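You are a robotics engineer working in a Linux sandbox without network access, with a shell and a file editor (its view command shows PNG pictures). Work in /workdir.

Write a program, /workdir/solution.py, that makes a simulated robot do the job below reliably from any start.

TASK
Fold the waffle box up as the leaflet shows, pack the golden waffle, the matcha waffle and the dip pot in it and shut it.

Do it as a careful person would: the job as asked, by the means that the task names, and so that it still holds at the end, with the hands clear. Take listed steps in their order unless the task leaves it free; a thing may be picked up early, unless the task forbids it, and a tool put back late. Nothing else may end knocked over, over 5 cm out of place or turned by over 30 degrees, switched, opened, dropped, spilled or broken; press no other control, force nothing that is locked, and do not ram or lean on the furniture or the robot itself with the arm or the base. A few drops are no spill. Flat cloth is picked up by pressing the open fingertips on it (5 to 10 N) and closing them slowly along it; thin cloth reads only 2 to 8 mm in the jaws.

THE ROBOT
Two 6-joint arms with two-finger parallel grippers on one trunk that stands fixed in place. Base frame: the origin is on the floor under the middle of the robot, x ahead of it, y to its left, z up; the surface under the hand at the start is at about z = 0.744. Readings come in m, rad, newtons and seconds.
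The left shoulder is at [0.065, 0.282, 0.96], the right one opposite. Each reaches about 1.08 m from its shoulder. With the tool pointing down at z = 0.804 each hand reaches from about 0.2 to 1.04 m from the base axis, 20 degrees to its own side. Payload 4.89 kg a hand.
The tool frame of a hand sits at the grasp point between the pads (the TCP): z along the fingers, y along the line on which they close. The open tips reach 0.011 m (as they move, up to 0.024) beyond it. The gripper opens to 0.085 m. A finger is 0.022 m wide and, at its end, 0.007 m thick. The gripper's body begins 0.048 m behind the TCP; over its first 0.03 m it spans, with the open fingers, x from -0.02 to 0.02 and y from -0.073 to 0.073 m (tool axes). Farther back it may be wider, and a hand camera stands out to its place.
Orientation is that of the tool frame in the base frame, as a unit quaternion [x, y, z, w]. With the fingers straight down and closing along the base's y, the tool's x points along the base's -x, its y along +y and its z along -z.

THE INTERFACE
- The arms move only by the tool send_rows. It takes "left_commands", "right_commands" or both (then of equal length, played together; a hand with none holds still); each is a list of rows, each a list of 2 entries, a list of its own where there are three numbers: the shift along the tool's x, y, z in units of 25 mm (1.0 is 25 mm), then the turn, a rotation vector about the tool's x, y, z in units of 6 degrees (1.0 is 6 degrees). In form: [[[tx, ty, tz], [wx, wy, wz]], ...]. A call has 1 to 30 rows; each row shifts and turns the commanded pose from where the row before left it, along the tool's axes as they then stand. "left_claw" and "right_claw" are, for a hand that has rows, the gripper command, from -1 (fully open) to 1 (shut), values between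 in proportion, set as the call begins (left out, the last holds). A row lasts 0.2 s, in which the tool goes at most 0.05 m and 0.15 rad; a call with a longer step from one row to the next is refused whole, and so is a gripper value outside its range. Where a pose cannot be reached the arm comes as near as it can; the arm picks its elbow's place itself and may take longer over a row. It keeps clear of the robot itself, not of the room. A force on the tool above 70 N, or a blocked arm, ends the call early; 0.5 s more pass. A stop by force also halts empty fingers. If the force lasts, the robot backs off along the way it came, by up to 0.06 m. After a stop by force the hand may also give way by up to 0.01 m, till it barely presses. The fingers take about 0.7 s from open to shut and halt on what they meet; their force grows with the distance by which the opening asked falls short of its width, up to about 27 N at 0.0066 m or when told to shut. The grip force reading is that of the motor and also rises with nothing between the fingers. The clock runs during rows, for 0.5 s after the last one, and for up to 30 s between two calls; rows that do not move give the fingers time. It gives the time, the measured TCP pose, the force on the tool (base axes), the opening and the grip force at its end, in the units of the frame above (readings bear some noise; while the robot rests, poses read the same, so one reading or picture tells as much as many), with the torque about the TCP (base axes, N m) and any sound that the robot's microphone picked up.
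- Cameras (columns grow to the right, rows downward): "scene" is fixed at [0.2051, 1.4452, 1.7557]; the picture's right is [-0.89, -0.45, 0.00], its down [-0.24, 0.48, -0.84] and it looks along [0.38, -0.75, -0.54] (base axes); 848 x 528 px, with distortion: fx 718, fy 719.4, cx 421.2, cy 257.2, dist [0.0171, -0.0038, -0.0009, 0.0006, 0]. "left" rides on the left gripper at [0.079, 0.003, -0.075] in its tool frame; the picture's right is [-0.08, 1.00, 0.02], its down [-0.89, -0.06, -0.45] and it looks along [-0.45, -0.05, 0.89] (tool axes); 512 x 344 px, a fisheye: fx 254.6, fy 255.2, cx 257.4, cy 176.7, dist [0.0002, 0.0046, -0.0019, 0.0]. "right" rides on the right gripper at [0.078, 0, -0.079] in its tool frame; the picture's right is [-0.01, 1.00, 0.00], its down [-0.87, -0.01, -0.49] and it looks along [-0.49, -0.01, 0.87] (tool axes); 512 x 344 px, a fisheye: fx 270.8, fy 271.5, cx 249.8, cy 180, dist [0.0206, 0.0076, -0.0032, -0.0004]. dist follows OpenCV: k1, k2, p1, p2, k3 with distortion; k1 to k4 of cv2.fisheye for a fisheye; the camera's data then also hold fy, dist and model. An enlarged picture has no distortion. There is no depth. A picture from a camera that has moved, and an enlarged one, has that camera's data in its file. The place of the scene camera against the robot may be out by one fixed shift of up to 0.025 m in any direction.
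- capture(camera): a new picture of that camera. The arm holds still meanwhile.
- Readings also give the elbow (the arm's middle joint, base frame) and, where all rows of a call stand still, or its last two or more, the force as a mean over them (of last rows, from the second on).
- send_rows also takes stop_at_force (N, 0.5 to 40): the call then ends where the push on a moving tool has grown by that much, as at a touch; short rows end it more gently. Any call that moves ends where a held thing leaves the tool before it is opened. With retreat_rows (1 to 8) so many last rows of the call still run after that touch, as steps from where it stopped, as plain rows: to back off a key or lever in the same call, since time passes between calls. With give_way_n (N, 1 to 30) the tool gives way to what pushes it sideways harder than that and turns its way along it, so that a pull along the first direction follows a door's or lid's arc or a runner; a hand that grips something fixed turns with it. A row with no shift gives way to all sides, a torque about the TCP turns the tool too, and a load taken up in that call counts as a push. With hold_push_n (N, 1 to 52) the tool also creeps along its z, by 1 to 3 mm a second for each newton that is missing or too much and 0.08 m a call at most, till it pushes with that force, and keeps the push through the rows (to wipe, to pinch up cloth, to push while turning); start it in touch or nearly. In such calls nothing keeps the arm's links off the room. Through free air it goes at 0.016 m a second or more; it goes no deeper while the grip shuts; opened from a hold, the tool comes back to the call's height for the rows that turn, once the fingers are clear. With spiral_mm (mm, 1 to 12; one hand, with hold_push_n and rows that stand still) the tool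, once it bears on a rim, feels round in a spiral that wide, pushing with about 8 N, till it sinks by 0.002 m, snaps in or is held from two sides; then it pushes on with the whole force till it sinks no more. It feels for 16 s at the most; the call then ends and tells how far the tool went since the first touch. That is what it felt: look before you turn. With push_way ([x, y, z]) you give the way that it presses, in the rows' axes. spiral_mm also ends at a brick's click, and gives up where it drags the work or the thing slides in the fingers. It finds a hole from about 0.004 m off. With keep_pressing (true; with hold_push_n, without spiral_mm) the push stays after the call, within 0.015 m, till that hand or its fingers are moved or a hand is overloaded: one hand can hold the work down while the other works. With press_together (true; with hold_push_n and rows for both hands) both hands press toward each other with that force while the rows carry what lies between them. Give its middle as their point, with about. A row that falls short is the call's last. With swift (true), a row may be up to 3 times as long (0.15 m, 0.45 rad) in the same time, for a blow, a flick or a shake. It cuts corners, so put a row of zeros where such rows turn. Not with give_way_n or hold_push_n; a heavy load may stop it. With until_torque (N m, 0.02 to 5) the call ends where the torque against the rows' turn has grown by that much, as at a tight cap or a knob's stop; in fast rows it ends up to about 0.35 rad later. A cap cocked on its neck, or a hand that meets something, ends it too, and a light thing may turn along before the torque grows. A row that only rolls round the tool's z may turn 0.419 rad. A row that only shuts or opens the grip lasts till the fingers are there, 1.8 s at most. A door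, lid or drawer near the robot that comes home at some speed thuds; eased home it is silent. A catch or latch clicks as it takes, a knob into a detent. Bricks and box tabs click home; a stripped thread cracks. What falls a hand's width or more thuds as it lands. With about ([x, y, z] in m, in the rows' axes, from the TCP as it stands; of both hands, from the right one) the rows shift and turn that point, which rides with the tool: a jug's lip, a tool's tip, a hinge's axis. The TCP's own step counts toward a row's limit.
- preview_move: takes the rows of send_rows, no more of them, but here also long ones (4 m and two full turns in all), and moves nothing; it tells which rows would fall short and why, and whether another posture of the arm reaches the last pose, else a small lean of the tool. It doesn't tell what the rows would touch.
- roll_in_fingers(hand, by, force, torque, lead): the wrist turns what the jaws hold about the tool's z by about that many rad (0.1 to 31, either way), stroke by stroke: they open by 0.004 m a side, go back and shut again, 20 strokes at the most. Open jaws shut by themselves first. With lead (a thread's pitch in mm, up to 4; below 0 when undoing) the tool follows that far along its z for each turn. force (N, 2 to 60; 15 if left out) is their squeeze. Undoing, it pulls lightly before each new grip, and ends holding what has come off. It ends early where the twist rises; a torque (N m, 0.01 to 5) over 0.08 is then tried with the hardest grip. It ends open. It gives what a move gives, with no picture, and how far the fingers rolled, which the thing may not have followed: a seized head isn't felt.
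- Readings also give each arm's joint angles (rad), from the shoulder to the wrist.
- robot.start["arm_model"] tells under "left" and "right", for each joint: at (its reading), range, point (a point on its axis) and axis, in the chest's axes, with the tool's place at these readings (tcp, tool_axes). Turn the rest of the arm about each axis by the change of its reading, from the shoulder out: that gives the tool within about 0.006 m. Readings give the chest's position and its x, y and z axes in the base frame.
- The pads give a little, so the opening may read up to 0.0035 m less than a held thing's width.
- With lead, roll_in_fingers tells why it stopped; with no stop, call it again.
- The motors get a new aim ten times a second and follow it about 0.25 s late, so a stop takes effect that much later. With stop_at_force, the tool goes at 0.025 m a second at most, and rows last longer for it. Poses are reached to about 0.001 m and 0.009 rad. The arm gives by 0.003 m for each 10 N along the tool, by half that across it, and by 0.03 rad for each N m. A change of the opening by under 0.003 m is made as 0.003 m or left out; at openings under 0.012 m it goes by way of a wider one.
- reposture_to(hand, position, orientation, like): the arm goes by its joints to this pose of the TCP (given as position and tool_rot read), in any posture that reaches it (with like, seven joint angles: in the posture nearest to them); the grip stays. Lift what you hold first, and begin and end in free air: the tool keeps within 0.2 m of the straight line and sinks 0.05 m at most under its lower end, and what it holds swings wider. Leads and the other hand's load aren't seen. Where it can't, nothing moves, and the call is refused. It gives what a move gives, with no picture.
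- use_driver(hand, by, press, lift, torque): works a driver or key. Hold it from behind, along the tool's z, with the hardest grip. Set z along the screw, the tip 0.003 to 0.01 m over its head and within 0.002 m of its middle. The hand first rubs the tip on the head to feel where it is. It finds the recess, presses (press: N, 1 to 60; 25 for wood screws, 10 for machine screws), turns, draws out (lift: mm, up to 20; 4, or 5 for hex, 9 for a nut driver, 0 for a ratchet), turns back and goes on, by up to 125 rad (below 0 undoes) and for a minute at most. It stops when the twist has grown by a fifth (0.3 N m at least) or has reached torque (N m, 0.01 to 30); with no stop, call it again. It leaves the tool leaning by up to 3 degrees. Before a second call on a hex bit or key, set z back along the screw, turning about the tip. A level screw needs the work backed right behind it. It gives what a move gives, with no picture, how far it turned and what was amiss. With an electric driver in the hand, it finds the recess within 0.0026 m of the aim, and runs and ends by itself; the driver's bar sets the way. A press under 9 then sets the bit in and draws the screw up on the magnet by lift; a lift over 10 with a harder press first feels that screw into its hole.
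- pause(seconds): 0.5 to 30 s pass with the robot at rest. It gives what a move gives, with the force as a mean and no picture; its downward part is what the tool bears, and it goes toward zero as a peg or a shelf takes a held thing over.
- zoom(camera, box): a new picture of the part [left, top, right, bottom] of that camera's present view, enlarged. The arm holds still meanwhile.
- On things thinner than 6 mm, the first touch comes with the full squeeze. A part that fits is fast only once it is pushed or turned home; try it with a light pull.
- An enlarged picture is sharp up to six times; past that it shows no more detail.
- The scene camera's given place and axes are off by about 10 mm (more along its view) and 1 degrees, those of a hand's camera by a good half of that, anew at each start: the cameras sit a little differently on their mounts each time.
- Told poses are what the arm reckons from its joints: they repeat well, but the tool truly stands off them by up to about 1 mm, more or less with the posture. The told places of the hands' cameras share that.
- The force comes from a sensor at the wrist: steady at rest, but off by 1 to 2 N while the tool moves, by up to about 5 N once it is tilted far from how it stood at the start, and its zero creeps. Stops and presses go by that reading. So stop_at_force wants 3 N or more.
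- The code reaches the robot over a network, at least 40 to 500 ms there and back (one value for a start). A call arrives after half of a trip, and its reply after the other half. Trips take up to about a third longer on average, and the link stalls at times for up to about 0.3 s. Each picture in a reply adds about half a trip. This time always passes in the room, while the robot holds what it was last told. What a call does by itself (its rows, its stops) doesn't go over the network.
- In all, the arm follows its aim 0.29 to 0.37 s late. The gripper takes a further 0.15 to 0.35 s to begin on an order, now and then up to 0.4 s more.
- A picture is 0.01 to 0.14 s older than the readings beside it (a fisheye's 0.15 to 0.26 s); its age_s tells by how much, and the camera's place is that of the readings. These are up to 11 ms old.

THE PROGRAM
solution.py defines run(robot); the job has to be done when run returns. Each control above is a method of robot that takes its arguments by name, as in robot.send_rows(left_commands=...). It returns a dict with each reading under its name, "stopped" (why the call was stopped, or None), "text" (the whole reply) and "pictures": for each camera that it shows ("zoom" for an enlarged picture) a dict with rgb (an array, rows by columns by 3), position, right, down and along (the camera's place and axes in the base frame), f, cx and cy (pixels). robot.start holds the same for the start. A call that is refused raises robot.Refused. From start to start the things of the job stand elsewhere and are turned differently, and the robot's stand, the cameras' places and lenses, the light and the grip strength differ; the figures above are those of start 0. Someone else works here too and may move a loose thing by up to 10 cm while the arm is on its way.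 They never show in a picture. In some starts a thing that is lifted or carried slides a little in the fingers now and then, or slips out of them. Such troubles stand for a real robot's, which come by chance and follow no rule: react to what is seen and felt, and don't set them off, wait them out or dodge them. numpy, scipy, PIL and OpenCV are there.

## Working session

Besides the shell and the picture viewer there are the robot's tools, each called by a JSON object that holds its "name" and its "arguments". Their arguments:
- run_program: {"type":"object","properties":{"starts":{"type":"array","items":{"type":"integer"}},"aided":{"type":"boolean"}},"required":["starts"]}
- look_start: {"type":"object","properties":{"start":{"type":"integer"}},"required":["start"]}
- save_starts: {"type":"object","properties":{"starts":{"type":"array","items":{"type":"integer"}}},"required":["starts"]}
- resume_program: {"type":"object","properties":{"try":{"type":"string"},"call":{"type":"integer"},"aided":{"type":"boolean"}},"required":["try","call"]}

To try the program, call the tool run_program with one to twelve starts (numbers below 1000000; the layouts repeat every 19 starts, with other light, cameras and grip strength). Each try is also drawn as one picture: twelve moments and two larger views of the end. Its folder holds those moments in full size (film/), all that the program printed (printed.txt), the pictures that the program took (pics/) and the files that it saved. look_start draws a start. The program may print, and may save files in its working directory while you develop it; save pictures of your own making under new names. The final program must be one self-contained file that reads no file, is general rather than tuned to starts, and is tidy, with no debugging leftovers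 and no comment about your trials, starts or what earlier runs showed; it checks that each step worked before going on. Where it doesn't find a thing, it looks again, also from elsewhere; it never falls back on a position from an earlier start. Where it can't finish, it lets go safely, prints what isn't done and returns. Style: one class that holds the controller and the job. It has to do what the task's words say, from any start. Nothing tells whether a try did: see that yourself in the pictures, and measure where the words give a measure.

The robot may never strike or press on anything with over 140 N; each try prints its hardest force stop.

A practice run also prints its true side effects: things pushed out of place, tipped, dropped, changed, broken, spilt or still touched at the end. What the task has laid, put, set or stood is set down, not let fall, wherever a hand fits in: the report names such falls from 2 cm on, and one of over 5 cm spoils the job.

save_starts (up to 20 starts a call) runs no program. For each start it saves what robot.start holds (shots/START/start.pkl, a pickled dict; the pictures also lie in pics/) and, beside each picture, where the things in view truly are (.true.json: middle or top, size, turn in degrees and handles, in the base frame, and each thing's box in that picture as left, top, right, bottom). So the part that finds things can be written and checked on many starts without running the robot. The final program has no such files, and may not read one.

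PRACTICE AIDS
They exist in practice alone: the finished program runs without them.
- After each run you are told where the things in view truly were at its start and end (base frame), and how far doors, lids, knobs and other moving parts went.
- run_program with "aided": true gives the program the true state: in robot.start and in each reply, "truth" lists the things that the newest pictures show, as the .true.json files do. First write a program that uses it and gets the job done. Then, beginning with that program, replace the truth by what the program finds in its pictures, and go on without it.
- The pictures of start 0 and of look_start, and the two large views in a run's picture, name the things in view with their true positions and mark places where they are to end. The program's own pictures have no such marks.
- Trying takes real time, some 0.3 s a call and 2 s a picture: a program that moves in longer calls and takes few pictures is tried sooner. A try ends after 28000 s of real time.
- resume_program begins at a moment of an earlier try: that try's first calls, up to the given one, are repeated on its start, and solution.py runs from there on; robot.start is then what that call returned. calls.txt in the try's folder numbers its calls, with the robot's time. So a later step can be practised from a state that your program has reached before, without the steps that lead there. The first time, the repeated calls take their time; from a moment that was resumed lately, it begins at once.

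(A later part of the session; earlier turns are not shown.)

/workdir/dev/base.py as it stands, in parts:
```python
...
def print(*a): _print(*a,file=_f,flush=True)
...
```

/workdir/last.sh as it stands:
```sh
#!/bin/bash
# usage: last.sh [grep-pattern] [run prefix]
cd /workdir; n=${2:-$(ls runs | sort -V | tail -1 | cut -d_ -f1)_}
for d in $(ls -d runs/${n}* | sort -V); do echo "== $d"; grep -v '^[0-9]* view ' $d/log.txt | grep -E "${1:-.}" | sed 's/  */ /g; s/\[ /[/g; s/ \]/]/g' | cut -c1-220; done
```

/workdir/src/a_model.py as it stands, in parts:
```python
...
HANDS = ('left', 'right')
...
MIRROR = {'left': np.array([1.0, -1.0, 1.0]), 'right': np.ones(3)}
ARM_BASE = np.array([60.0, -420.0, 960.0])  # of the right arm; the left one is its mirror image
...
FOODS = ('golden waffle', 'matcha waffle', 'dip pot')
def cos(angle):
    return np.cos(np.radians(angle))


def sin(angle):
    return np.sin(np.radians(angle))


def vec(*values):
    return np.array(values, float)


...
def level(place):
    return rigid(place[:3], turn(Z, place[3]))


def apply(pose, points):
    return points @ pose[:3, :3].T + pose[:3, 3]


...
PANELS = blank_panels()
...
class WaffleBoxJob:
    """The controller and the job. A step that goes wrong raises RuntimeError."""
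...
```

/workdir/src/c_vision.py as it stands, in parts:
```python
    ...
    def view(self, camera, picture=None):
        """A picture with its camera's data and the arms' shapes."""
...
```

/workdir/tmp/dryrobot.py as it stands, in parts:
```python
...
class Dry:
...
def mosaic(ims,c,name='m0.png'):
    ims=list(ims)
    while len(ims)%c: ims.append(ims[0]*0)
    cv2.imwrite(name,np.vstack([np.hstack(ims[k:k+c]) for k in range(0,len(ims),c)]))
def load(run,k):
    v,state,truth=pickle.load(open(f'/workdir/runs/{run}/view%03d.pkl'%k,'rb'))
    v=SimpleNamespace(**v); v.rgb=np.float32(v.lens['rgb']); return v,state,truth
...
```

```bash
cd /workdir && cat dev/r_close.py dev/x1.py; for r in 026 027 028 029 030 031 032 034 035 036 037 038; do echo "=== $r"; for d in runs/${r}_start9; do awk '/^def run/{f=1} f' $d/solution.py; done; done
```

```text
def run(robot):
    s=Job(robot); s.truthframe(); w=75
    RH=turn('x',45)@RFR
    e=lambda a:V(0,np.cos(np.radians(a)),np.sin(np.radians(a)))
    def D(l,q,r=28): return s.on(V(0,76.2,54.7)+142.9*e(90+l)+r*e(90+l+q)+1.5*e(l+q),e(l+q),RH)
    def S(l,b=12,bw=90):
        f=np.radians(90-l); t=np.degrees(f+np.arcsin(b*np.cos(f)/w))
        T=turn('x',bw-90); H=V(0,76.5,1.5)
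        return s.W(H+T@(V(0,78.3,56.2-b)-H),T@turn('x',-t)@DOWN,(0,w/2,tiplen(w)))
    s.go({L:[s.W((0,90,130),turn('x',-45)@RF),s.W((0,170,130),turn('x',-50)@RF),s.W((0,220,130),turn('x',-50)@RF)]},wait=1); s.log('away',L)
    s.go({L:[s.W((0,220,110),turn('x',-55)@DOWN)]},grip={L:w},wait=2); s.log('open',L)
    s.shot((0,50,60),200)
    s.truthframe()
    def U(b,l,t,r=70): return s.W(V(0,76.5,1.5)+53.2*e(b)+r*e(b+l)+1.5*e(b+l-90),turn('x',-t)@DOWN,(0,-w/2-7,tiplen(w)))
    s.go({L:[U(45,15,62),U(60,25,60),U(80,30,58)]},wait=1); s.log('u',L)
    s.go({L:[S(45),S(55)]},wait=1); s.log('s55',L)
    s.shot((0,0,60),160)
    s.nudge(R,(0,0,12),wait=2); s.cmd[R]=s.meas(R); s.log('rup',R)
    s.go({R:[s.W((0,-120,72),RH),s.W((0,-120,125),RH)]}); s.log('round',R)
    s.truthframe()
    s.go({L:[S(68)]},wait=1); s.log('b',L)
    s.shot((0,0,60),160)
    s.truthframe()
    s.go({R:[D(68,q) for q in (40,55,70,90,108)],L:[S(68)]},wait=1); s.log('tuck',R); s.log('',L)
    s.go({R:[D(l,108) for l in (72,76)],L:[S(l) for l in (72,76)]},wait=1); s.log('in',R); s.log('in',L)
    s.go({R:[s.W((0,-100,75),RH),s.W((0,-170,170),RH)]},wait=1); s.log('back',R)
    s.go({L:[S(l) for l in (80,85,90)]},wait=1); s.log('dn',L)
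    s.go({L:[S(94)]},wait=1); s.log('dn',L)
    s.r=robot.pause(seconds=20); s.log('held',L)
    for d in [(0,3,5),(0,3,5),(0,60,130)]:
        s.nudge(L,d,wait=1); s.log('up',L)
    s.nudge(R,(-150,0,0))
    for i in range(3): s.r=robot.pause(seconds=10); s.log('free',L)
    s.shot((0,0,60),160)
def trial(s):
    try:
        t0=time.time(); s.survey(); s.note('trim',[(s.trim[h][:3,3],Rotation.from_matrix(s.trim[h][:3,:3]).as_rotvec(degrees=True)) for h in HANDS],time.time()-t0)
        s.park('right')
        h=min(HANDS,key=lambda h:norm((s.place[:3]-ARM_BASE*MIRROR[h])[:2]))
        R=inv(s.box)[:3,:3]@DOWN
        d=inv(s.box)[:3,:3]@Y
        s.travel(h,s.box@tool(vec(0,20,25),R),0)
        s.run_path(h,[tool(vec(0,20,-6),R)],step=4,stop_at_force=6); s.log('touch',h)
    except RuntimeError as e: s.note(e); s.log('touch',h)
    s.nudge(h,Z*(s.force(h)[2]-15)/3); s.log('pressed',h)
    s.nudge(h,d*30,step=8); s.log('drag',h)
    s.nudge(h,Z*30); s.set_grip(h,85); s.log('up',h)
    p=s.spot(h); p[2]=2
    sp=Z*tip_length(85)
    s.run_path(h,[tool(p+Z*5,R,sp),tool(p-Z*1,R,sp)],step=4); s.log('two tips',h,sp)
    s.run_path(h,[tool(p-Z*1+d*30,turn(Z,10)@R,sp)],step=5); s.log('turned',h,sp)
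    s.nudge(h,Z*30); s.set_grip(h,0)
    p=inv(s.box)@np.r_[s.place[:3]+vec(0,470,0),1]; p=p[:3]
    s.park('right'); h='left'
    s.travel(h,s.box@tool(p+Z*25,R),0)
    s.run_path(h,[tool(p+Z*3,R),tool(p-Z*5,R)],step=4); s.log('table',h)
    s.nudge(h,d*20,step=5); s.log('table drag',h)
    s.nudge(h,Z*40)
=== 026
def run(robot):
    s=Job(robot); s.truthframe(); h=R
    s.log('start',h)
    s.go({h:[s.W(s.loc(h)+V(0,-3,0),turn('x',-3)@RFR)]},wait=1); s.log('rot',h)
    for d in [(0,-3,0),(0,-3,0),(0,-3,-2),(0,-3,-3),(0,-3,-3),(0,-2,-3),(0,-1,-3),(0,0,-3),(0,0,-3),(0,0,-3)]:
        s.nudge(h,d,wait=1); s.log('dn',h)
        if s.force(h)[2]>50 or 'click' in s.r['text']: break
    f=s.force(h)
    s.nudge(h,(0,f[1]/2+10,f[2]/2),wait=1); s.log('off',h)
    s.nudge(h,(0,20,0),wait=1); s.log('off',h)
=== 027
def run(robot):
    s=Job(robot); s.truthframe(); h=R
    s.log('start',h)
    Q=turn('x',10)@RFR
    s.go({h:[s.W((0,-50,30),Q),s.W((0,-50,70),Q),s.W((0,-73,70),Q),s.W((0,-73,60),Q)]},wait=1); s.log('above',h)
    for i in range(9):
        s.nudge(h,(0,-.7,-4),wait=1); s.log('dn',h)
        if s.force(h)[2]>55: break
    print(s.r['text']); print(s.r.keys())
    s.r=robot.pause(seconds=10); s.log('held',h)
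    s.nudge(h,(0,0,60),wait=1); s.log('off',h)
    s.r=robot.pause(seconds=10); s.log('held',h)
=== 028
def run(robot):
    s=Job(robot); s.truthframe()
    RH=turn('z',-20)@turn('x',42)@RFR
    s.release(L)
    s.go({L:[s.W((-160,240,110),RF)]},grip={L:45})
    s.go({R:[s.W((0,-60,120),RH),s.W((0,165,120),RH)]})
    s.press(R,(0,165),RH)
    for sx in (-1,1):
        arc=s.fold(L,(sx*86.8,234),(sx,0),44,120,RF,r1=36)
        s.go({L:[arc(a,37) for a in [105,90,75,60,45]]+[s.W((sx*130,234,70),RF)]})
        s.go({L:[s.cmd[L]]*3+[s.W((sx*130,234,30),RF)]},grip={L:0})
        s.crease(L,s.H,V(sx,0,0),RF,60,152,r=36)
        s.go({L:[s.W((sx*110,234,90),RF),s.W((100,250,90),RF)]})
    s.shot((0,200,0),200)
    Q=turn('z',180)@DOWN
    s.go({L:[s.W((0,300,90),turn('z',-45)@DOWN),s.W((0,300,90),DOWN)]}); Q=DOWN
    arc=s.fold(L,(0,272.6),(0,1),44,120,Q,r1=36,w=30)
    s.go({L:[arc(a,37) for a in [105,90,75,60,45]]+[s.W((0,320,70),Q)]})
    s.go({L:[s.W((0,320,70),RF),s.W((0,320,30),RF)]},grip={L:0})
    s.crease(L,s.H,V(0,1,0),turn('x',-15)@RF,60,160,r=36)
    s.go({L:[s.W((0,320,90),RF)]})
    s.shot((0,200,0),200)
=== 029
def run(robot):
    s=Job(robot); s.truthframe()
    RH=turn('z',-20)@turn('x',42)@RFR
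    s.release(L)
    s.go({L:[s.W((-160,240,110),RF)]},grip={L:45})
    s.go({R:[s.W((0,-60,120),RH),s.W((0,165,120),RH)]})
    s.press(R,(0,165),RH)
    for sx in (-1,1):
        arc=s.fold(L,(sx*86.8,234),(sx,0),44,120,RF,r1=36)
        s.go({L:[arc(a,37) for a in [105,90,75,60,45]]+[s.W((sx*130,234,70),RF)]})
        s.go({L:[s.cmd[L]]*3+[s.W((sx*130,234,30),RF)]},grip={L:0})
        s.crease(L,s.H,V(sx,0,0),RF,60,152,r=36)
        s.go({L:[s.W((sx*110,234,90),RF),s.W((100,250,90),RF)]})
    s.shot((0,200,0),200)
    Q=turn('z',180)@DOWN
    s.go({L:[s.W((0,300,90),turn('z',-45)@DOWN),s.W((0,300,90),DOWN)]}); Q=DOWN
    arc=s.fold(L,(0,272.6),(0,1),44,120,Q,r1=36,w=30)
    s.go({L:[arc(a,37) for a in [105,90,75,60,45]]+[s.W((0,320,70),Q)]})
    s.go({L:[s.W((0,320,70),RF),s.W((0,320,30),RF)]},grip={L:0})
    s.crease(L,s.H,V(0,1,0),turn('x',-15)@RF,60,160,r=36)
    s.go({L:[s.W((0,320,90),RF)]})
    s.shot((0,200,0),200)
=== 030
def run(robot):
    s=Job(robot); s.truthframe()
    for sx in (-1,1):
        s.go({L:[s.W((sx*115,225,90),RF),s.W((sx*115,225,36),RF)]})
        u=V(sx,0,0); Z=V(0,0,1); H=V(sx*86.8,225,1.5)
        def at(a,r=36):
            t=np.radians(a); n=u*np.sin(t)-Z*np.cos(t); return s.on(H+r*(u*np.cos(t)+Z*np.sin(t))+1.5*n,n,RF)
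        s.go({L:[at(a) for a in np.linspace(80,168,9)]},wait=2); s.log('top',L)
        robot.pause(seconds=6)
        s.go({L:[at(150),at(130,40),at(110,55),at(100,90)]},wait=2); s.log('rel',L)
    s.release(R)
    RH=turn('x',30)@RFR
    s.go({R:[s.W((0,-90,120),RH),s.W((0,-83,60),RH)],L:[s.W((-85,240,90),RF)]},grip={L:40})
    s.go({R:[s.W((-1,-84,43),RH)]},step=4,wait=1); s.log('hold',R)
    Q=turn('x',-25)@RF
    def G(a,p=V(-85,235,28)):
        T=turn('x',a); H=V(0,76.5,1.5); return s.W(H+T@(p-H),T@Q)
    s.go({L:[G(0,V(-85,260,80)),G(0)]})
    s.go({L:[G(0)]},grip={L:0},wait=4); s.log('grip',L)
    s.go({L:[G(a) for a in range(0,61,10)]},wait=1); s.log('up',L)
    s.go({L:[G(a) for a in (50,40,30)]},wait=1); s.log('dn',L)
    s.go({L:[G(30)]},grip={L:30},wait=4); s.log('open',L)
    s.go({L:[G(30,V(-85,260,80))]},wait=1); s.log('away',L)
    s.shot((0,100,40),200)
=== 031
def run(robot):
    s=Job(robot); s.truthframe()
    e=lambda a:V(0,np.cos(np.radians(a)),np.sin(np.radians(a)))
    def C(b,l,tilt,r,gap=0): return s.W(V(0,76.5,1.5)+53.2*e(b)+r*e(b+l)+(1.5+gap)*e(b+l-90),turn('x',tilt)@RF,(-11,0,24.2))
    s.go({L:[s.W((0,260,180),turn('x',-20)@RF),s.W((0,310,100),turn('x',-50)@RF),C(17,0,-50,160,15),C(17,0,-50,125,15)]},grip={L:0})
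    s.go({L:[C(b,0,-50,125) for b in (25,40,55)]+[C(70,0,-40,125),C(85,5,-30,125)]},wait=1); s.log('b',L)
    for l,t in ((15,-25),(30,-20),(45,-15),(55,-15),(65,-10),(72,-10),(80,-5),(85,-5),(90,-5),(92,-5),(95,-5)):
        s.go({L:[C(90,l,t,125)]},step=10,wait=1); s.log('l%d'%l,L)
        if l in (45,72): s.shot((0,0,60),160)
        if s.force(L)[2]>20: break
    s.shot((0,0,60),160)
    s.r=robot.pause(seconds=15); s.log('held',L)
    for l in (90,86,80,70,60,40):
        s.go({L:[C(90,l,-10,125)]},step=10,wait=1); s.log('r%d'%l,L)
    s.r=robot.pause(seconds=5); s.log('held',L)
    s.shot((0,0,60),160)
=== 032
def run(robot):
    s=Job(robot); s.truthframe()
    for d in [(0,6,0),(0,0,-4),(0,0,-4),(0,-1,-5),(0,-2,-6),(0,-3,-6),(0,-3,-6),(0,-3,-6),(0,-1,-3),(0,0,-3),(0,0,-3),(0,0,-3),(0,0,-3)]:
        s.nudge(L,d,wait=1); s.log('dn',L)
        if s.force(L)[2]>20: break
    s.r=robot.pause(seconds=15); s.log('held',L)
    for d in [(0,0,8),(0,0,8),(0,0,8),(0,0,10),(0,5,15),(0,20,30)]:
        s.nudge(L,d,wait=1); s.log('up',L)
    s.r=robot.pause(seconds=5); s.log('held',L)
=== 034
def run(robot):
    s=Job(robot); s.truthframe()
    s.go({L:[s.W((0,285,45),DOWN),s.W((0,300,90),DOWN),s.W((0,300,90),RF)]}); s.log('flap',L)
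    for sx in (-1,1):
        s.go({L:[s.W((sx*115,225,90),RF),s.W((sx*115,225,90),RF),s.W((sx*115,225,36),RF)]},grip={L:0})
        u=V(sx,0,0); Z=V(0,0,1); H=V(sx*86.8,225,1.5)
        def at(a,r=36):
            t=np.radians(a); n=u*np.sin(t)-Z*np.cos(t); return s.on(H+r*(u*np.cos(t)+Z*np.sin(t))+1.5*n,n,RF)
        s.go({L:[at(a) for a in np.linspace(80,155,9)]},wait=2); s.log('top',L)
        s.go({L:[at(150),at(130,40),at(110,55),at(100,90)]},wait=2); s.log('rel',L)
    s.release(R)
    RH=turn('x',45)@RFR
    s.go({R:[s.W((0,-90,120),RH),s.W((0,-66,70),RH)],L:[s.W((-85,240,90),RF)]},grip={L:40})
    s.go({R:[s.W((-1,-67,57),RH)]},step=4,wait=1); s.log('hold',R)
    Q=turn('x',-25)@RF
    def G(a,p=V(-85,235,28)):
        T=turn('x',a); H=V(0,76.5,1.5); return s.W(H+T@(p-H),T@Q)
    s.go({L:[G(0,V(-85,260,80)),G(0)]})
    s.go({L:[G(0)]},grip={L:0},wait=4); s.log('grip',L)
    s.go({L:[G(a) for a in list(range(0,61,10))+[50,40,30]]},wait=1); s.log('up',L)
    s.go({L:[G(30)]},grip={L:30},wait=4); s.log('open',L)
    s.go({L:[G(30,V(-85,260,80))]},wait=1); s.log('away',L)
    e=lambda a:V(0,np.cos(np.radians(a)),np.sin(np.radians(a)))
    def C(b,l,tilt,r,gap=0): return s.W(V(0,76.5,1.5)+53.2*e(b)+r*e(b+l)+(1.5+gap)*e(b+l-90),turn('x',tilt)@RF,(-11,0,24.2))
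    def D(b,l,q,r): return s.W(V(0,76.5,1.5)+53.2*e(b)+142.9*e(b+l)+r*e(b+l+q)+1.5*e(b+l+q-90),RH,(-11,0,24.2))
    s.go({L:[s.W((0,260,180),turn('x',-20)@RF),s.W((0,320,110),turn('x',-50)@RF),C(17,0,-50,170,15),C(17,0,-50,125,15)]},grip={L:0})
    s.go({L:[C(b,0,-50,125) for b in (25,40,55)]+[C(70,0,-45,115),C(85,5,-40,100)]+[C(90,l,t,r) for l,t,r in ((15,-35,90),(30,-30,80),(45,-25,70),(60,-20,70))]},wait=1); s.log('b',L)
    s.nudge(R,(0,0,12),wait=1); s.log('rup',R)
    s.go({R:[s.W((0,-110,72),RH),D(90,60,50,25)]+[D(90,60,q,25) for q in (70,90,110)]},wait=1); s.log('tuck',R)
    s.go({R:[D(90,l,110,25) for l in (65,70,76)],L:[C(90,l,-15,70) for l in (65,70,77)]},wait=1); s.log('in',R); s.log('in',L)
    s.go({R:[s.W((0,-100,70),RH),s.W((0,-170,170),RH)]},wait=1); s.log('back',R)
    s.go({L:[C(90,l,-3,70) for l in (80,85,90)]},wait=1); s.log('dn',L)
    for i in range(4):
        s.nudge(L,(0,0,-3),wait=1); s.log('dn',L)
        if s.force(L)[2]>8: break
    s.r=robot.pause(seconds=20); s.log('held',L)
    for d in [(0,0,8),(0,0,5),(0,0,60)]:
        s.nudge(L,d,wait=1); s.log('up',L)
    for i in range(3): s.r=robot.pause(seconds=10); s.log('free',L)
    s.shot((0,0,60),160)
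=== 035
def run(robot):
    s=Job(robot); s.truthframe()
    RH=turn('x',45)@RFR
    e=lambda a:V(0,np.cos(np.radians(a)),np.sin(np.radians(a)))
    def C(b,l,tilt,r,gap=0): return s.W(V(0,76.5,1.5)+53.2*e(b)+r*e(b+l)+(1.5+gap)*e(b+l-90),turn('x',tilt)@RF,(-11,0,24.2))
    def D(b,l,q,r): return s.on(V(0,76.5,1.5)+53.2*e(b)+142.9*e(b+l)+r*e(b+l+q)+1.5*e(b+l+q-90),e(b+l+q-90),RH)
    s.go({R:[s.W((0,-120,72),RH),s.W((0,-120,125),RH)]})
    s.go({L:[C(90,68,-15,70)]},wait=1); s.log('b',L)
    s.go({R:[D(90,68,q,25) for q in (40,55,70,90,108)]},wait=1); s.log('tuck',R)
    s.go({R:[D(90,l,108,25) for l in (72,76)],L:[C(90,l,-12,70) for l in (73,78)]},wait=1); s.log('in',R); s.log('in',L)
    s.go({R:[s.W((0,-100,75),RH),s.W((0,-170,170),RH)]},wait=1); s.log('back',R)
    s.go({L:[C(90,l,-3,70) for l in (80,85,90)]},wait=1); s.log('dn',L)
    for i in range(4):
        if s.force(L)[2]>8: break
        s.nudge(L,(0,0,-3),wait=1); s.log('dn',L)
    s.r=robot.pause(seconds=20); s.log('held',L)
    for d in [(0,0,8),(0,0,5),(0,0,60)]:
        s.nudge(L,d,wait=1); s.log('up',L)
    for i in range(3): s.r=robot.pause(seconds=10); s.log('free',L)
    s.shot((0,0,60),160)
=== 036
def run(robot):
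    s=Job(robot); s.truthframe()
    s.release(R,30)
    RH=turn('z',-30)@turn('x',40)@RFR
    s.go({R:[s.W((-82,-66,90),RH),s.W((-82,-66,68),RH)],L:[s.W((0,280,160),DOWN)]},grip={L:85})
    s.go({R:[s.W((-83,-67,54),RH)]},step=4,wait=1); s.log('hold',R)
    e=lambda a:V(0,np.cos(np.radians(a)),np.sin(np.radians(a)))
    def P(b,l,r): return V(0,76.5,1.5)+53.2*e(b)+r*e(b+l)+1.5*e(b+l-90)
    def B(p,w=85,t=0): return s.W(p,turn('x',t)@DOWN,(0,w/2,tiplen(w)))
    def A(p,w=85,t=0): return s.W(p,turn('x',t)@DOWN,(0,-w/2,tiplen(w)))
    K=lambda b,l:B(P(b,l,143.5)-V(0,0,20))
    s.go({L:[B(P(14,0,143)+V(0,25,70)),B(P(14,0,143)+V(0,25,-20)),K(14,0)]},wait=1); s.log('k0',L)
    s.go({L:[K(14,20),K(20,25),K(30,25)]},wait=1); s.log('k1',L)
    s.go({L:[K(45,20),K(60,15),K(75,10)]},wait=1); s.log('k2',L)
    s.go({L:[B(P(90,l,120)) for l in (5,15,30,45,60)]},wait=1); s.log('l60',L)
    s.go({L:[B(P(90,68,110)),B(P(90,68,90))]},wait=1); s.log('l68',L)
    for y in (-70,-62,-58):
        s.go({L:[A(V(0,y,80),t=4)]},wait=1); s.log('tuck',L,(0,-42.5,tiplen(85)))
    for z in (76,72,68):
        s.go({L:[A(V(0,-60,z),t=4)]},wait=1); s.log('in',L,(0,-42.5,tiplen(85)))
    s.go({L:[A(V(0,-72,62),t=2)]},wait=1); s.log('in',L,(0,-42.5,tiplen(85)))
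    s.go({L:[A(V(0,-100,62),t=-2),A(V(0,-115,59),t=-2)]},wait=1); s.log('in',L,(0,-42.5,tiplen(85)))
    s.go({L:[A(V(0,-115,55),t=-2)]},wait=1); s.log('in',L,(0,-42.5,tiplen(85)))
    s.r=robot.pause(seconds=20); s.log('held',L)
    for d in [(0,0,8),(0,0,5),(0,0,100)]:
        s.nudge(L,d,wait=1); s.log('up',L)
    s.release(R,30); s.nudge(R,(-100,-100,100))
    for i in range(3): s.r=robot.pause(seconds=10); s.log('free',L)
    s.shot((0,0,60),160)
=== 037
def run(robot):
    s=Job(robot); s.truthframe(); w=62
    def B(p,w=w,t=0): return s.W(p,turn('x',t)@DOWN,(0,w/2,tiplen(w)))
    def Z(y,f): return B(V(0,y,56.2+(80-y)*np.tan(np.radians(f))))
    off=(0,w/2,tiplen(w))
    s.go({L:[Z(-35,24)]},wait=1); s.log('l66',L,off)
    s.go({L:[Z(-35,24)]},grip={L:w},wait=3); s.log('l66',L,off)
    s.go({L:[Z(-20,23),Z(6,22)]},step=8,wait=1); s.log('tuck',L,off)
    s.go({L:[Z(5,19),Z(4,16),Z(2,13)]},wait=1); s.log('in',L,off)
    s.go({L:[Z(-25,10),Z(-35,5),Z(-35,0)]},wait=1); s.log('in',L,off)
    s.go({L:[Z(-35,-2)]},wait=1); s.log('in',L,off)
    s.r=robot.pause(seconds=20); s.log('held',L)
    for d in [(0,0,8),(0,0,5),(0,0,120)]:
        s.nudge(L,d,wait=1); s.log('up',L)
    s.release(R,30); s.nudge(R,(-100,-100,100))
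    for i in range(3): s.r=robot.pause(seconds=15); s.log('free',L)
    s.shot((0,0,60),160)
=== 038
def run(robot):
    s=Job(robot); s.truthframe(); w=75
    RH=turn('x',45)@RFR
    e=lambda a:V(0,np.cos(np.radians(a)),np.sin(np.radians(a)))
    def D(l,q,r=28): return s.on(V(0,76.2,54.7)+142.9*e(90+l)+r*e(90+l+q)+1.5*e(l+q),e(l+q),RH)
    def S(l,b=12):
        f=np.radians(90-l); t=np.degrees(f+np.arcsin(b*np.cos(f)/w))
        return s.W((0,78.3,56.2-b),turn('x',-t)@DOWN,(0,w/2,tiplen(w)))
    s.go({R:[s.W((0,-120,72),RH),s.W((0,-120,125),RH)],L:[s.W((0,45,92),turn('x',-42)@RF)]})
    s.go({L:[s.W((0,40,92),turn('x',-42)@DOWN)]})
    s.go({L:[s.cmd[L]]},grip={L:w},wait=5); s.log('open',L)
    s.truthframe()
    s.go({L:[S(55),S(68)]},wait=1); s.log('b',L)
    s.go({R:[D(68,q) for q in (40,55,70,90,108)]},wait=1); s.log('tuck',R); s.log('',L)
    s.go({R:[D(l,108) for l in (72,76)],L:[S(l) for l in (72,76)]},wait=1); s.log('in',R); s.log('in',L)
    s.go({R:[s.W((0,-100,75),RH),s.W((0,-170,170),RH)]},wait=1); s.log('back',R)
    s.go({L:[S(l) for l in (80,85,90)]},wait=1); s.log('dn',L)
    s.go({L:[S(94)]},wait=1); s.log('dn',L)
    s.r=robot.pause(seconds=20); s.log('held',L)
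    for d in [(0,3,5),(0,3,5),(0,60,130)]:
        s.nudge(L,d,wait=1); s.log('up',L)
    s.nudge(R,(-150,0,0))
    for i in range(3): s.r=robot.pause(seconds=10); s.log('free',L)
    s.shot((0,0,60),160)
```

```bash
cd /workdir && ls runs; for r in 022 025; do echo "=== $r"; for d in runs/${r}_start9; do awk '/^def run/{f=1} f' $d/solution.py; head -3 $d/calls.txt | cut -c1-150; done; done; ./last.sh . 022_ | head -24; ./last.sh . 025_; ./last.sh . 026_;  ./last.sh '^[0-9]' 027_
```

```text
002_start0
003_start5
004_start11
005_start11
006_start11
007_start11
008_start16
008_start2
008_start30
008_start6
009_start16
009_start2
009_start30
009_start6
010_start11
010_start2
011_start9
012_start9
013_start9
014_start9
015_start9
016_start9
017_start9
018_start9
019_start28
019_start9
020_start9
021_start9
022_start9
023_start9
024_start9
025_start9
026_start9
027_start9
028_start9
029_start9
030_start9
031_start9
032_start9
033_start9
034_start9
035_start9
036_start9
037_start9
038_start9
039_start9
040_start1
040_start13
040_start17
040_start18
040_start3
040_start7
041_start8
=== 022
def run(robot):
    s=Job(robot); s.truthframe()
    s.cmd[R]=s.W((0,-160,100),DOWN); s.cmd[R]=(s.meas(R)[0],s.cmd[R][1])
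    front(s,R); straddle(s,R)
1 3.8 s send_rows
2 5.0 s send_rows
3 7.6 s send_rows
=== 025
def run(robot):
    s=Job(robot); s.truthframe(); h=R
    s.log('start',h)
    for d in [(0,-3,0),(0,-3,0),(0,-3,0),(0,-3,0),(0,-3,-3),(0,-3,-3),(0,-2,-3),(0,-1,-3),(0,0,-3),(0,0,-3)]:
        s.nudge(h,d,wait=1); s.log('dn',h)
        if s.force(h)[2]>50 or 'click' in s.r['text']: break
    f=s.force(h)
    s.nudge(h,(0,f[1]/2+10,f[2]/2),wait=1); s.log('off',h)
    s.nudge(h,(0,20,0),wait=1); s.log('off',h)
1 3.8 s send_rows
2 5.0 s send_rows
3 7.6 s send_rows
== runs/022_start9
195 table r at [-0. -193.6 -0.7] err [-0. 0.1 1.8] F [0. 0. 2.2] w44.8 box[0. 0. 1.2] y20 t0 LBE=84 RBE=84.6 LS=84.4 RS=84.3 LFE=84.4 RFE=84.1
197 edge r at [0.3 -187.3 -1.] err [0.3 -3.1 0.7] F [0.2 -7.2 1.5] w45.6 box[0. 0. 1.2] y20 t0 LBE=84 RBE=84.6 LS=84.4 RS=84.3 LFE=84.4 RFE=84.1
[-0. 0.4 -1.4]
201 c2 r at [0.3 -88.2 91.3] err [0.3 -0.3 0.] F [-0.5 -2.2 -0.1] w45.1 box[0. 0. 1.2] y21 t0 IW=9.4 WT=7.2 LBE=84 RBE=84.6 FW=76.9 LS=84.4 RS=83.7 LFE=87.6 RFE=87.4
206 rel r at [0.2 -173.1 36.6] err [0.2 -0.1 0.7] F [-1.5 -0.4 0.9] w0.0 box[0. 0. 1.2] y21 t0 IW=4.9 LBE=84 RBE=84.6 WT=1.8 FW=35.7 LS=84.4 RS=83.7 LFE=84.4 RFE=84.1
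208 b1 r at [0.2 -89.2 95.9] err [0.2 0. 0.3] F [-0.9 -1.1 0.9] w0.0 box[0. 0. 1.2] y21 t0 IW=8 WT=5.8 LBE=84 RBE=84.6 FW=83.6 LS=84.4 RS=83.2 LFE=88.6 RFE=88.5
210 b2 r at [1. -53. 78.6] err [1. -0.7 0.8] F [0.3 -3.8 2.1] w0.0 box[0. 0. 1.2] y21 t0 IW=17.4 WT=37.2 LBE=84.1 RBE=84.6 FW=90.9 RFE=94.6 LFE=96.2 LS=84.4 RS=83.1
211 b3 r at [0.8 -44.9 66.] err [0.8 -0.6 2.4] F [0.5 -3. 3.1] w0.0 box[0. 0. 1.2] y21 t0 IW=17.3 WT=58.2 LBE=84.1 FW=91 RBE=84.6 RFE=97.4 LFE=98 LS=84.4 RS=83.9
 shot box[0. 0. 1.2] y21 t0 IW=17.3 WT=58.3 LBE=84.1 FW=91 RBE=84.6 RFE=97.5 LFE=98 LS=84.4 RS=83.9
213 c105 r at [0.7 -42.1 59.9] err [0.7 -0.4 2.5] F [-0.4 -3.2 5.1] w0.0 box[0. 0. 1.2] y21 t0 IW=20.2 WT=63.4 FW=91.1 LBE=84.1 RBE=84.6 RFE=98.4 LFE=98.5 LS=84.4 RS=84.4
214 c120 r at [0.7 -41.9 57.5] err [0.7 -0.9 7.6] F [-0.4 -2.9 12.5] w0.0 box[0. 0. 1.2] y21 t0 IW=26.1 WT=63.4 FW=91 LBE=83.9 RBE=84.6 RFE=98.2 LFE=98.3 LS=84.6 RS=84.6
216 c135 r at [0.9 -43.3 52.5] err [0.9 -0.2 9.5] F [-3.7 -2.2 16.2] w0.0 box[0. 0. 1.2] y21 t0 IW=55.4 WT=54.4 FW=90.9 LBE=83.9 RBE=84.6 RFE=96.1 LFE=96 LS=84.8 RS=84.9
217 c150 r at [1.4 -44.9 43.6] err [1.4 1.4 7.3] F [0. 2.3 12.] w0.0 box[0. 0. 1.2] y21 t0 IW=79.3 WT=55.9 FW=89.9 LBE=83.8 RBE=84.6 RFE=92.3 LFE=92.3 LS=85.6 RS=85.7
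218 c165 r at [1.1 -48.2 37.] err [1.1 3.2 6.] F [-0.6 4.6 9.3] w0.0 box[0. 0. 1.2] y21 t0 WT=58.3 IW=92.1 FW=88.3 LBE=83.4 RBE=84.6 RFE=89.4 LFE=89.4 LS=86.3 RS=86.3
220 c175 r at [1. -51.9 32.9] err [1. 3.8 5.6] F [0.8 6. 7.9] w0.0 box[0. 0. 1.2] y21 t0 WT=61.6 IW=101.7 FW=88.9 LBE=83.4 RBE=84.6 RFE=89.5 LFE=89.5 LS=87.1 RS=87.1
 shot box[0. 0. 1.2] y21 t0 WT=61.9 IW=102.1 FW=89 LBE=83.4 RBE=84.6 RFE=89.5 LFE=89.5 LS=87.1 RS=87.1
232 back r at [0.2 -170.2 80.1] err [0.2 -0.2 0.1] F [-2.1 0.4 0.7] w0.0 box[0. 0. 1.2] y21 t0 LBE=83.4 RBE=84.6 WT=36.6 IW=61 LS=87.7 RS=87.7 FW=51.5 LFE=85.5 RFE=85.5
 shot box[0. 0. 1.2] y21 t0 LBE=83.4 RBE=84.6 WT=36.6 IW=61 LS=87.7 RS=87.7 FW=51.5 LFE=85.5 RFE=85.5
238 s1 r at [0.2 -80.4 42.7] err [0.2 -1.4 0.7] F [-3.3 -2.5 1.] w44.8 box[0. 0. 1.2] y21 t0 WT=36.6 IW=61 FW=86.3 LBE=83.4 RBE=84.6 LFE=89.2 RFE=89.2 LS=86.9 RS=87
240 s2 r at [0.4 -79.5 42.6] err [0.4 -0.5 0.6] F [-1.6 -1.9 -0.6] w44.8 box[0. 0. 1.2] y21 t0 WT=36.6 IW=61 FW=87.8 LBE=83.4 RBE=84.6 LFE=89.4 RFE=89.4 LS=86.9 RS=87
241 s3 r at [0.6 -79.3 42.8] err [0.6 -0.3 0.8] F [-1.8 -2.5 1.6] w44.8 box[0. 0. 1.2] y21 t0 WT=36.9 IW=61.7 FW=88.8 LBE=83.4 RBE=84.6 LFE=89.5 RFE=89.5 LS=86.9 RS=87
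 shot box[0. 0. 1.2] y21 t0 WT=36.9 IW=61.7 FW=88.8 LBE=83.4 RBE=84.6 LFE=89.5 RFE=89.5 LS=86.9 RS=87
244 p37 r at [0.1 -79. 39.2] err [0.1 -0.5 1.2] F [1.7 -1.5 2.7] w36.0 box[0. 0. 1.2] y21 t0 WT=42.4 IW=71.5 FW=90 LBE=83.4 RBE=84.6 LFE=90 RFE=89.9 LS=87 RS=87.1
== runs/025_start9
220 start r at [0.1 -52.1 32.8] err [0. 0. 0.] F [0.9 6. 7.9] w0.0 box[0. 0. 1.2] y21 t0 WT=61.6 IW=101.7 FW=88.9 LBE=83.4 RBE=84.6 RFE=89.5 LFE=89.5 LS=87.1 RS=87.1
221 dn r at [-0.1 -55.2 30.4] err [-0.2 -0.1 -2.4] F [1.8 7.4 5.5] w0.0 box[0. 0. 1.2] y21 t0 WT=64.3 IW=107.6 FW=89.5 LBE=83.4 RBE=84.6 RFE=89.7 LFE=89.7 LS=87.6 RS=87.6
222 dn r at [-0.2 -56.8 29.7] err [-0.3 1.3 -3.1] F [2.6 10.5 4.3] w0.0 box[0. 0. 1.2] y21 t0 WT=65.9 IW=110.1 FW=89.8 LBE=83.4 RBE=84.6 RFE=89.8 LFE=89.8 LS=87.9 RS=87.9
223 dn r at [-0.2 -57.1 29.7] err [-0.3 4. -3.1] F [4.8 15.8 2.5] w0.0 box[0. 0. 1.2] y21 t0 WT=66 IW=110.3 FW=89.8 LBE=83.4 RBE=84.6 RFE=89.7 LFE=89.7 LS=88.1 RS=88.1
225 dn r at [-0.5 -58. 29.9] err [-0.6 6. -2.9] F [3.2 21.2 3.7] w0.0 box[-0.4 -0.9 1.2] y20 t0 WT=66 IW=110.4 FW=89.8 LBE=83.4 RBE=84.6 RFE=89.6 LFE=89.6 LS=88.1 RS=88.1
226 dn r at [-1.2 -58.8 29.9] err [-1.3 8.2 0.1] F [4.8 25.7 7.6] w0.0 box[-0.7 -1.9 1.2] y20 t0 WT=66.2 IW=110.4 FW=89.8 LBE=83.4 RBE=84.6 RFE=89.6 LFE=89.6 LS=88.1 RS=88.1
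227 dn r at [-1. -59.7 29.9] err [-1.1 10.3 3.1] F [4.1 30.9 11.6] w0.0 box[-1.1 -2.8 1.2] y20 t0 WT=66.9 IW=109.8 FW=89.7 LBE=83.4 RBE=84.6 RFE=89.6 LFE=89.6 LS=88.1 RS=88.1
228 dn r at [-1. -60.2 29.7] err [-1.1 11.9 5.9] F [2.5 33.4 16.7] w0.0 box[-1.1 -2.8 1.2] y20 t0 WT=68.7 IW=108.2 FW=89.7 LBE=83.4 RBE=84.6 LFE=89.6 RFE=89.6 LS=88.2 RS=88.2
230 dn r at [-1.2 -60.3 29.4] err [-1.3 12.8 8.6] F [-1.2 35.1 22.] w0.0 box[-1.1 -2.8 1.2] y20 t0 WT=70 IW=106.9 FW=89.6 LBE=83.4 RBE=84.6 RFE=89.6 LFE=89.6 LS=88.3 RS=88.3
231 dn r at [-1.3 -60.5 29.4] err [-1.4 12.6 11.6] F [0.3 35.1 27.6] w0.0 box[-1.1 -2.8 1.2] y20 t0 WT=70.1 IW=106.9 FW=89.6 LBE=83.4 RBE=84.6 LFE=89.6 RFE=89.6 LS=88.3 RS=88.3
232 dn r at [-1. -60.6 26.8] err [-1.1 12.4 12.] F [0.9 35.1 27.6] w0.0 box[-1.4 -3.7 1.2] y20 t0 WT=70.2 IW=106.8 FW=89.6 LBE=83.4 RBE=84.6 RFE=89.6 LFE=89.6 LS=88.3 RS=88.3
233 off r at [-0.5 -49. 23.4] err [-0.6 -3.5 -5.2] F [0.1 1.3 0.6] w0.0 box[-1.4 -3.7 1.2] y20 t0 IW=97.2 WT=60.6 FW=88.3 LBE=83.4 RBE=84.6 RFE=89.5 LFE=89.5 RS=88.3 LS=88.3
234 off r at [-1. -29.5 23.] err [-1.1 -4. -5.6] F [0.5 0.4 0.9] w0.0 box[-1.1 -2.8 1.2] y20 t0 IW=84 WT=52.1 FW=85.3 LBE=83.4 RBE=84.6 LFE=89.2 RFE=89.2 LS=88.2 RS=88.3
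== runs/026_start9
220 start r at [0.1 -52.1 32.8] err [0. 0. 0.] F [0.9 6. 7.9] w0.0 box[0. 0. 1.2] y21 t0 WT=61.6 IW=101.7 FW=88.9 LBE=83.4 RBE=84.6 RFE=89.5 LFE=89.5 LS=87.1 RS=87.1
 !! reach,gap,q6 margins [7.2 36.5 98.7]
221 rot r at [-0.4 -54.9 29.3] err [-0.5 0.1 -3.5] F [2.5 7.1 3.4] w0.0 box[0. 0. 1.2] y21 t0 WT=63.5 IW=107.2 FW=89.4 LBE=83.4 RBE=84.6 RFE=89.6 LFE=89.6 LS=87.5 RS=87.5
 !! reach,gap,q6 margins [7.2 36.5 99.5]
222 dn r at [-0.5 -58.3 28.5] err [-0.6 -0.2 -4.3] F [2. 6.6 1.6] w0.0 box[0. 0. 1.2] y21 t0 WT=65.2 IW=113.8 FW=90.1 LBE=83.4 RBE=84.6 RFE=90 LFE=90 LS=87.9 RS=87.9
 !! reach,gap,q6 margins [8.3 39.3 99.3]
223 dn r at [-0.4 -58.7 28.6] err [-0.6 2.3 -4.2] F [4.4 13.3 1.7] w0.0 box[0. 0. 1.2] y21 t0 WT=65.2 IW=114.6 FW=90.2 LBE=83.4 RBE=84.6 LFE=89.8 RFE=89.8 LS=88.1 RS=88.1
 !! reach,gap,q6 margins [9.5 42.1 99.1]
225 dn r at [-0.6 -58.9 28.6] err [-0.7 5.1 -2.2] F [2. 17.1 5.9] w0.0 box[-0.4 -0.9 1.2] y21 t0 WT=65.2 IW=114.6 FW=90.2 LBE=83.4 RBE=84.6 LFE=89.7 RFE=89.7 LS=88.1 RS=88.1
226 dn r at [-0.6 -59.4 28.7] err [-0.7 7.6 0.8] F [3.4 23. 9.2] w0.0 box[-0.4 -0.9 1.2] y20 t0 WT=65.4 IW=114.4 FW=90.1 LBE=83.4 RBE=84.6 LFE=89.7 RFE=89.7 LS=88.1 RS=88.1
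227 dn r at [-0.7 -59.9 28.6] err [-0.9 10.1 3.7] F [4.4 27.7 13.2] w0.0 box[-0.4 -0.9 1.2] y20 t0 WT=66.4 IW=113.5 FW=90.1 LBE=83.4 RBE=84.6 LFE=89.7 RFE=89.7 LS=88.1 RS=88.1
228 dn r at [-0.8 -60.5 28.6] err [-0.9 11.5 6.7] F [2. 31.6 18.4] w0.0 box[-0.7 -1.9 1.2] y20 t0 WT=67.7 IW=112.3 FW=90 LBE=83.4 RBE=84.6 LFE=89.6 RFE=89.6 LS=88.2 RS=88.2
230 dn r at [-0.8 -60.8 27.6] err [-0.9 12.3 8.7] F [0.7 31.6 22.1] w0.0 box[-0.7 -1.9 1.2] y20 t0 WT=69.6 IW=110.4 FW=89.9 LBE=83.4 RBE=84.6 LFE=89.6 RFE=89.6 LS=88.3 RS=88.3
231 dn r at [-0.9 -61. 23.7] err [-1. 12.1 7.8] F [0.6 31.2 19.8] w0.0 box[-0.7 -1.9 1.2] y20 t0 WT=71.5 IW=108.7 FW=89.9 LBE=83.4 LFE=89.6 RBE=84.6 RFE=89.6 LS=88.4 RS=88.4
232 dn r at [-0.9 -61.3 22.1] err [-1. 11.8 9.2] F [0. 30.4 21.7] w0.0 box[-0.7 -1.9 1.2] y20 t0 WT=73.4 IW=106.9 FW=89.8 LBE=83.4 LFE=89.6 RFE=89.6 RBE=84.6 LS=88.4 RS=88.4
233 dn r at [-1. -61.6 17.9] err [-1.1 11.4 8.] F [0.7 30.8 19.6] w0.0 box[-1.1 -2.8 1.2] y20 t0 IW=105.3 WT=75 FW=89.8 LFE=89.6 LBE=83.4 RFE=89.6 RBE=84.6 LS=88.5 RS=88.5
 !! reach,gap,q6 margins [5.4 25.5 98.6]
235 off r at [-0.6 -51.7 13.9] err [-0.7 -4.1 -5.7] F [0.5 -1. 0.3] w0.0 box[-1.1 -2.8 1.2] y20 t0 IW=105.4 WT=73.5 FW=89.7 LBE=83.4 RBE=84.6 RFE=89.6 LFE=89.6 RS=88.6 LS=88.6
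 !! reach,gap,q6 margins [-2.8 5.2 100.1]
236 off r at [-1.8 -31.9 13.4] err [-1.9 -4.3 -6.2] F [0.9 -0.5 -0.1] w0.0 box[-1.1 -2.8 1.2] y20 t0 IW=105.4 WT=73.5 FW=89.7 LBE=83.4 RBE=84.6 LFE=89.6 RFE=89.6 LS=88.6 RS=88.6
== runs/027_start9
235 start r at [1.5 -48.8 13.9] err [0. 0. 0.] F [0.5 -1. 0.3] w0.0 box[0. 0. 1.2] y20 t0 IW=105.4 WT=73.5 FW=89.7 LBE=83.4 RBE=84.6 RFE=89.6 LFE=89.6 RS=88.6 LS=88.6
237 above r at [-0.2 -72.3 60.] err [-0.2 0.7 0.] F [-0.4 0.5 0.7] w0.0 box[0. 0. 1.2] y20 t0 WT=73.5 IW=105.5 FW=89.7 LBE=83.4 RBE=84.6 LFE=89.6 RFE=89.6 LS=88.6 RS=88.6
238 dn r at [0.1 -73.7 56.1] err [0.1 0. 0.1] F [-0.1 0.4 1.9] w0.0 box[0. 0. 1.2] y20 t0 WT=73.4 IW=105.5 FW=89.7 LBE=83.4 RBE=84.6 LFE=89.6 RFE=89.6 LS=88.6 RS=88.6
239 dn r at [0.1 -73.7 55.8] err [0.1 0.7 3.8] F [0.6 1.1 8.] w0.0 box[0. 0. 1.2] y20 t0 WT=73.4 IW=105.5 FW=89.7 LBE=83.4 RBE=84.6 LFE=89.6 RFE=89.6 LS=88.6 RS=88.6
240 dn r at [0.3 -73.6 55.3] err [0.3 1.5 7.3] F [-0.3 3.2 12.8] w0.0 box[0. 0. 1.2] y20 t0 WT=74.7 IW=104.3 FW=89.7 LBE=83.4 RBE=84.6 LFE=89.6 RFE=89.6 LS=88.6 RS=88.6
242 dn r at [0.3 -73.5 54.9] err [0.3 2.3 10.9] F [-5.5 2.8 20.1] w0.0 box[0. 0. 1.2] y20 t0 WT=78.3 IW=100.8 FW=89.6 LBE=83.4 RBE=84.6 LFE=89.6 RFE=89.6 LS=88.6 RS=88.6
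243 dn r at [0.3 -73.5 55.] err [0.3 3. 15.] F [-6.3 4.5 25.6] w0.0 box[0. 0. 1.2] y20 t0 WT=80.3 IW=98.9 FW=89.5 LBE=83.4 RBE=84.6 LFE=89.6 RFE=89.6 LS=88.7 RS=88.7
244 dn r at [0.3 -73.5 54.9] err [0.3 3.7 18.9] F [-7.6 6.2 32.3] w0.0 box[0. 0. 1.2] y20 t0 WT=80.5 IW=98.7 FW=89.5 LBE=83.4 RBE=84.6 LFE=89.6 RFE=89.6 LS=88.7 RS=88.7
245 dn r at [0.4 -73.6 54.8] err [0.4 4.3 22.8] F [-9. 7.8 38.8] w0.0 box[0. 0. 1.2] y20 t0 WT=80.5 IW=98.7 FW=89.5 LBE=83.4 RBE=84.6 LFE=89.6 RFE=89.6 LS=88.7 RS=88.7
246 dn r at [0.5 -73.6 54.7] err [0.5 5. 26.7] F [-11.1 7.2 45.4] w0.0 box[0. 0. 1.2] y20 t0 WT=80.8 IW=98.3 FW=89.5 LBE=83.4 RBE=84.6 LFE=89.6 RFE=89.6 LS=88.7 RS=88.7
248 dn r at [0.4 -73.6 54.7] err [0.4 5.7 30.7] F [-12.9 8.5 52.] w0.0 box[0. 0. 1.2] y20 t0 WT=81.5 IW=97.7 FW=89.4 LBE=83.4 RBE=84.6 LFE=89.6 RFE=89.6 LS=88.7 RS=88.7
258 held r at [0.8 -73.6 54.6] err [0.8 5.7 30.6] F [-11.9 8.5 51.8] w0.0 box[0.9 -0.3 1.2] y21 t0 WT=82.2 IW=97 FW=89.4 LBE=83.4 RBE=84.6 LFE=89.6 RFE=89.6 LS=88.8 RS=88.8
260 off r at [-0.5 -79.3 83.8] err [-0.5 -0. -0.2] F [-0.1 -0.3 -0.2] w0.0 box[0.9 -0.3 1.2] y21 t0 WT=82.2 LBE=83.4 RBE=84.6 IW=97 FW=89.5 LFE=89.7 RFE=89.7 LS=88.8 RS=88.8
270 held r at [-0.6 -79.2 83.9] err [-0.6 0.1 -0.1] F [-0.3 -0.1 0.1] w0.0 box[1.3 0.6 1.2] y21 t0 WT=82.2 LBE=83.4 RBE=84.6 IW=97 FW=89.5 LFE=89.6 RFE=89.6 LS=88.8 RS=88.8
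```

View /workdir/start0/pics/000_scene.png

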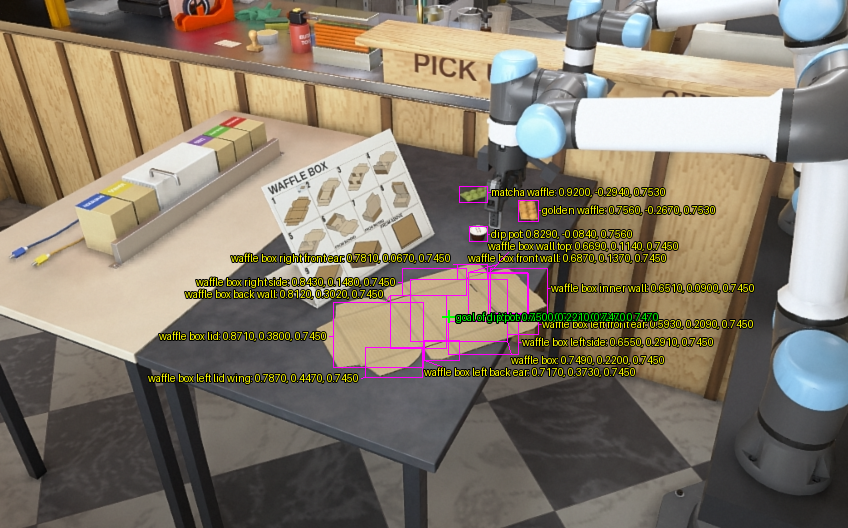

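```bash
cd /workdir && cat >> tmp/dryrobot.py <<'EOF'
ROOMS=pickle.load(open('/workdir/tmp/rooms.pkl','rb'))
def job(i,quiet=True):
    s=WaffleBoxJob(Dry(i)); s.keep=lambda v:0; s.note=(lambda *a:0) if quiet else print
    for h in HANDS: s.view(h)
    s.place,s.corner,s.leaflet=[np.array(a,float) for a in ROOMS[i]]
    t=s.truth('waffle box'); s.place=np.r_[np.array(t['centre'])*1e3-1.5*Z,t['yaw']]
    for n in FOODS:
        t=s.truth(n)
        if t: s.foods[n]=SimpleNamespace(place=vec(t['centre'][0]*1e3,t['centre'][1]*1e3,s.place[2],t['yaw']),size=np.array(t['size'])*1e3)
    return s
def sketch(s,extra=(),text='',arms=()):
    im=np.full((250,380,3),40,np.uint8)
    px=lambda P:np.int32(np.c_[(950-P[:,1])/4.5,(1300-P[:,0])/4.5]*16)
    def poly(P,c,cl=False): cv2.polylines(im,[px(P)],cl,c,1,cv2.LINE_AA,4)
    poly(apply(level(s.corner),vec((700,0,0),(0,0,0),(0,1200,0),(700,1200,0))),(0,0,255),True)
    poly(apply(level(s.leaflet),vec((150,210,0),(0,210,0),(0,-210,0),(150,-210,0))),(255,255,255),True)
    for n,f in s.foods.items(): poly(apply(level(f.place),vec((1,1,0),(1,-1,0),(-1,-1,0),(-1,1,0))*f.size/2),{'g':(0,160,255),'m':(0,200,100),'d':(255,255,255)}[n[0]],True)
    for pl,c in [(s.place,(120,160,200))]+[(e,(0,255,0)) for e in extra]:
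        for p in PANELS.values(): poly(apply(level(pl),p.corners),c,True)
    for a in arms:
        for c,r in zip(a.centres[0],a.radii): cv2.circle(im,tuple(int(v) for v in px(c[None])[0]),int(r/4.5*16),(255,200,100),1,cv2.LINE_AA,4)
    for h in HANDS: poly(ARM_BASE*MIRROR[h]+927*np.c_[cos(np.arange(-90,91,5)),sin(np.arange(-90,91,5)),np.zeros(37)],(90,90,90))
    cv2.putText(im,text,(3,243),0,.45,(255,255,255),1,cv2.LINE_AA); im[:,-1]=im[-1]=150
    return im
EOF
cat > tmp/t1.py <<'EOF'
exec(open('/workdir/tmp/dryrobot.py').read())
J=[job(i) for i in range(19)]
print(J[0].truth('golden waffle'), J[0].truth('dip pot'))
mosaic([sketch(s,text=str(i)) for i,s in enumerate(J)],5)
EOF
python3 tmp/t1.py
```

```text
{'name': 'golden waffle', 'centre': [0.756, -0.267, 0.753], 'size': [0.1, 0.047, 0.019], 'yaw': 115.0, 'tilt': 0, 'foot_top_z': [0.744, 0.762], 'box': [248, 129, 325, 183]} {'name': 'dip pot', 'centre': [0.829, -0.084, 0.756], 'size': [0.046, 0.046, 0.024], 'yaw': 126.0, 'tilt': 0, 'foot_top_z': [0.744, 0.768], 'box': [380, 187, 408, 217]}
```

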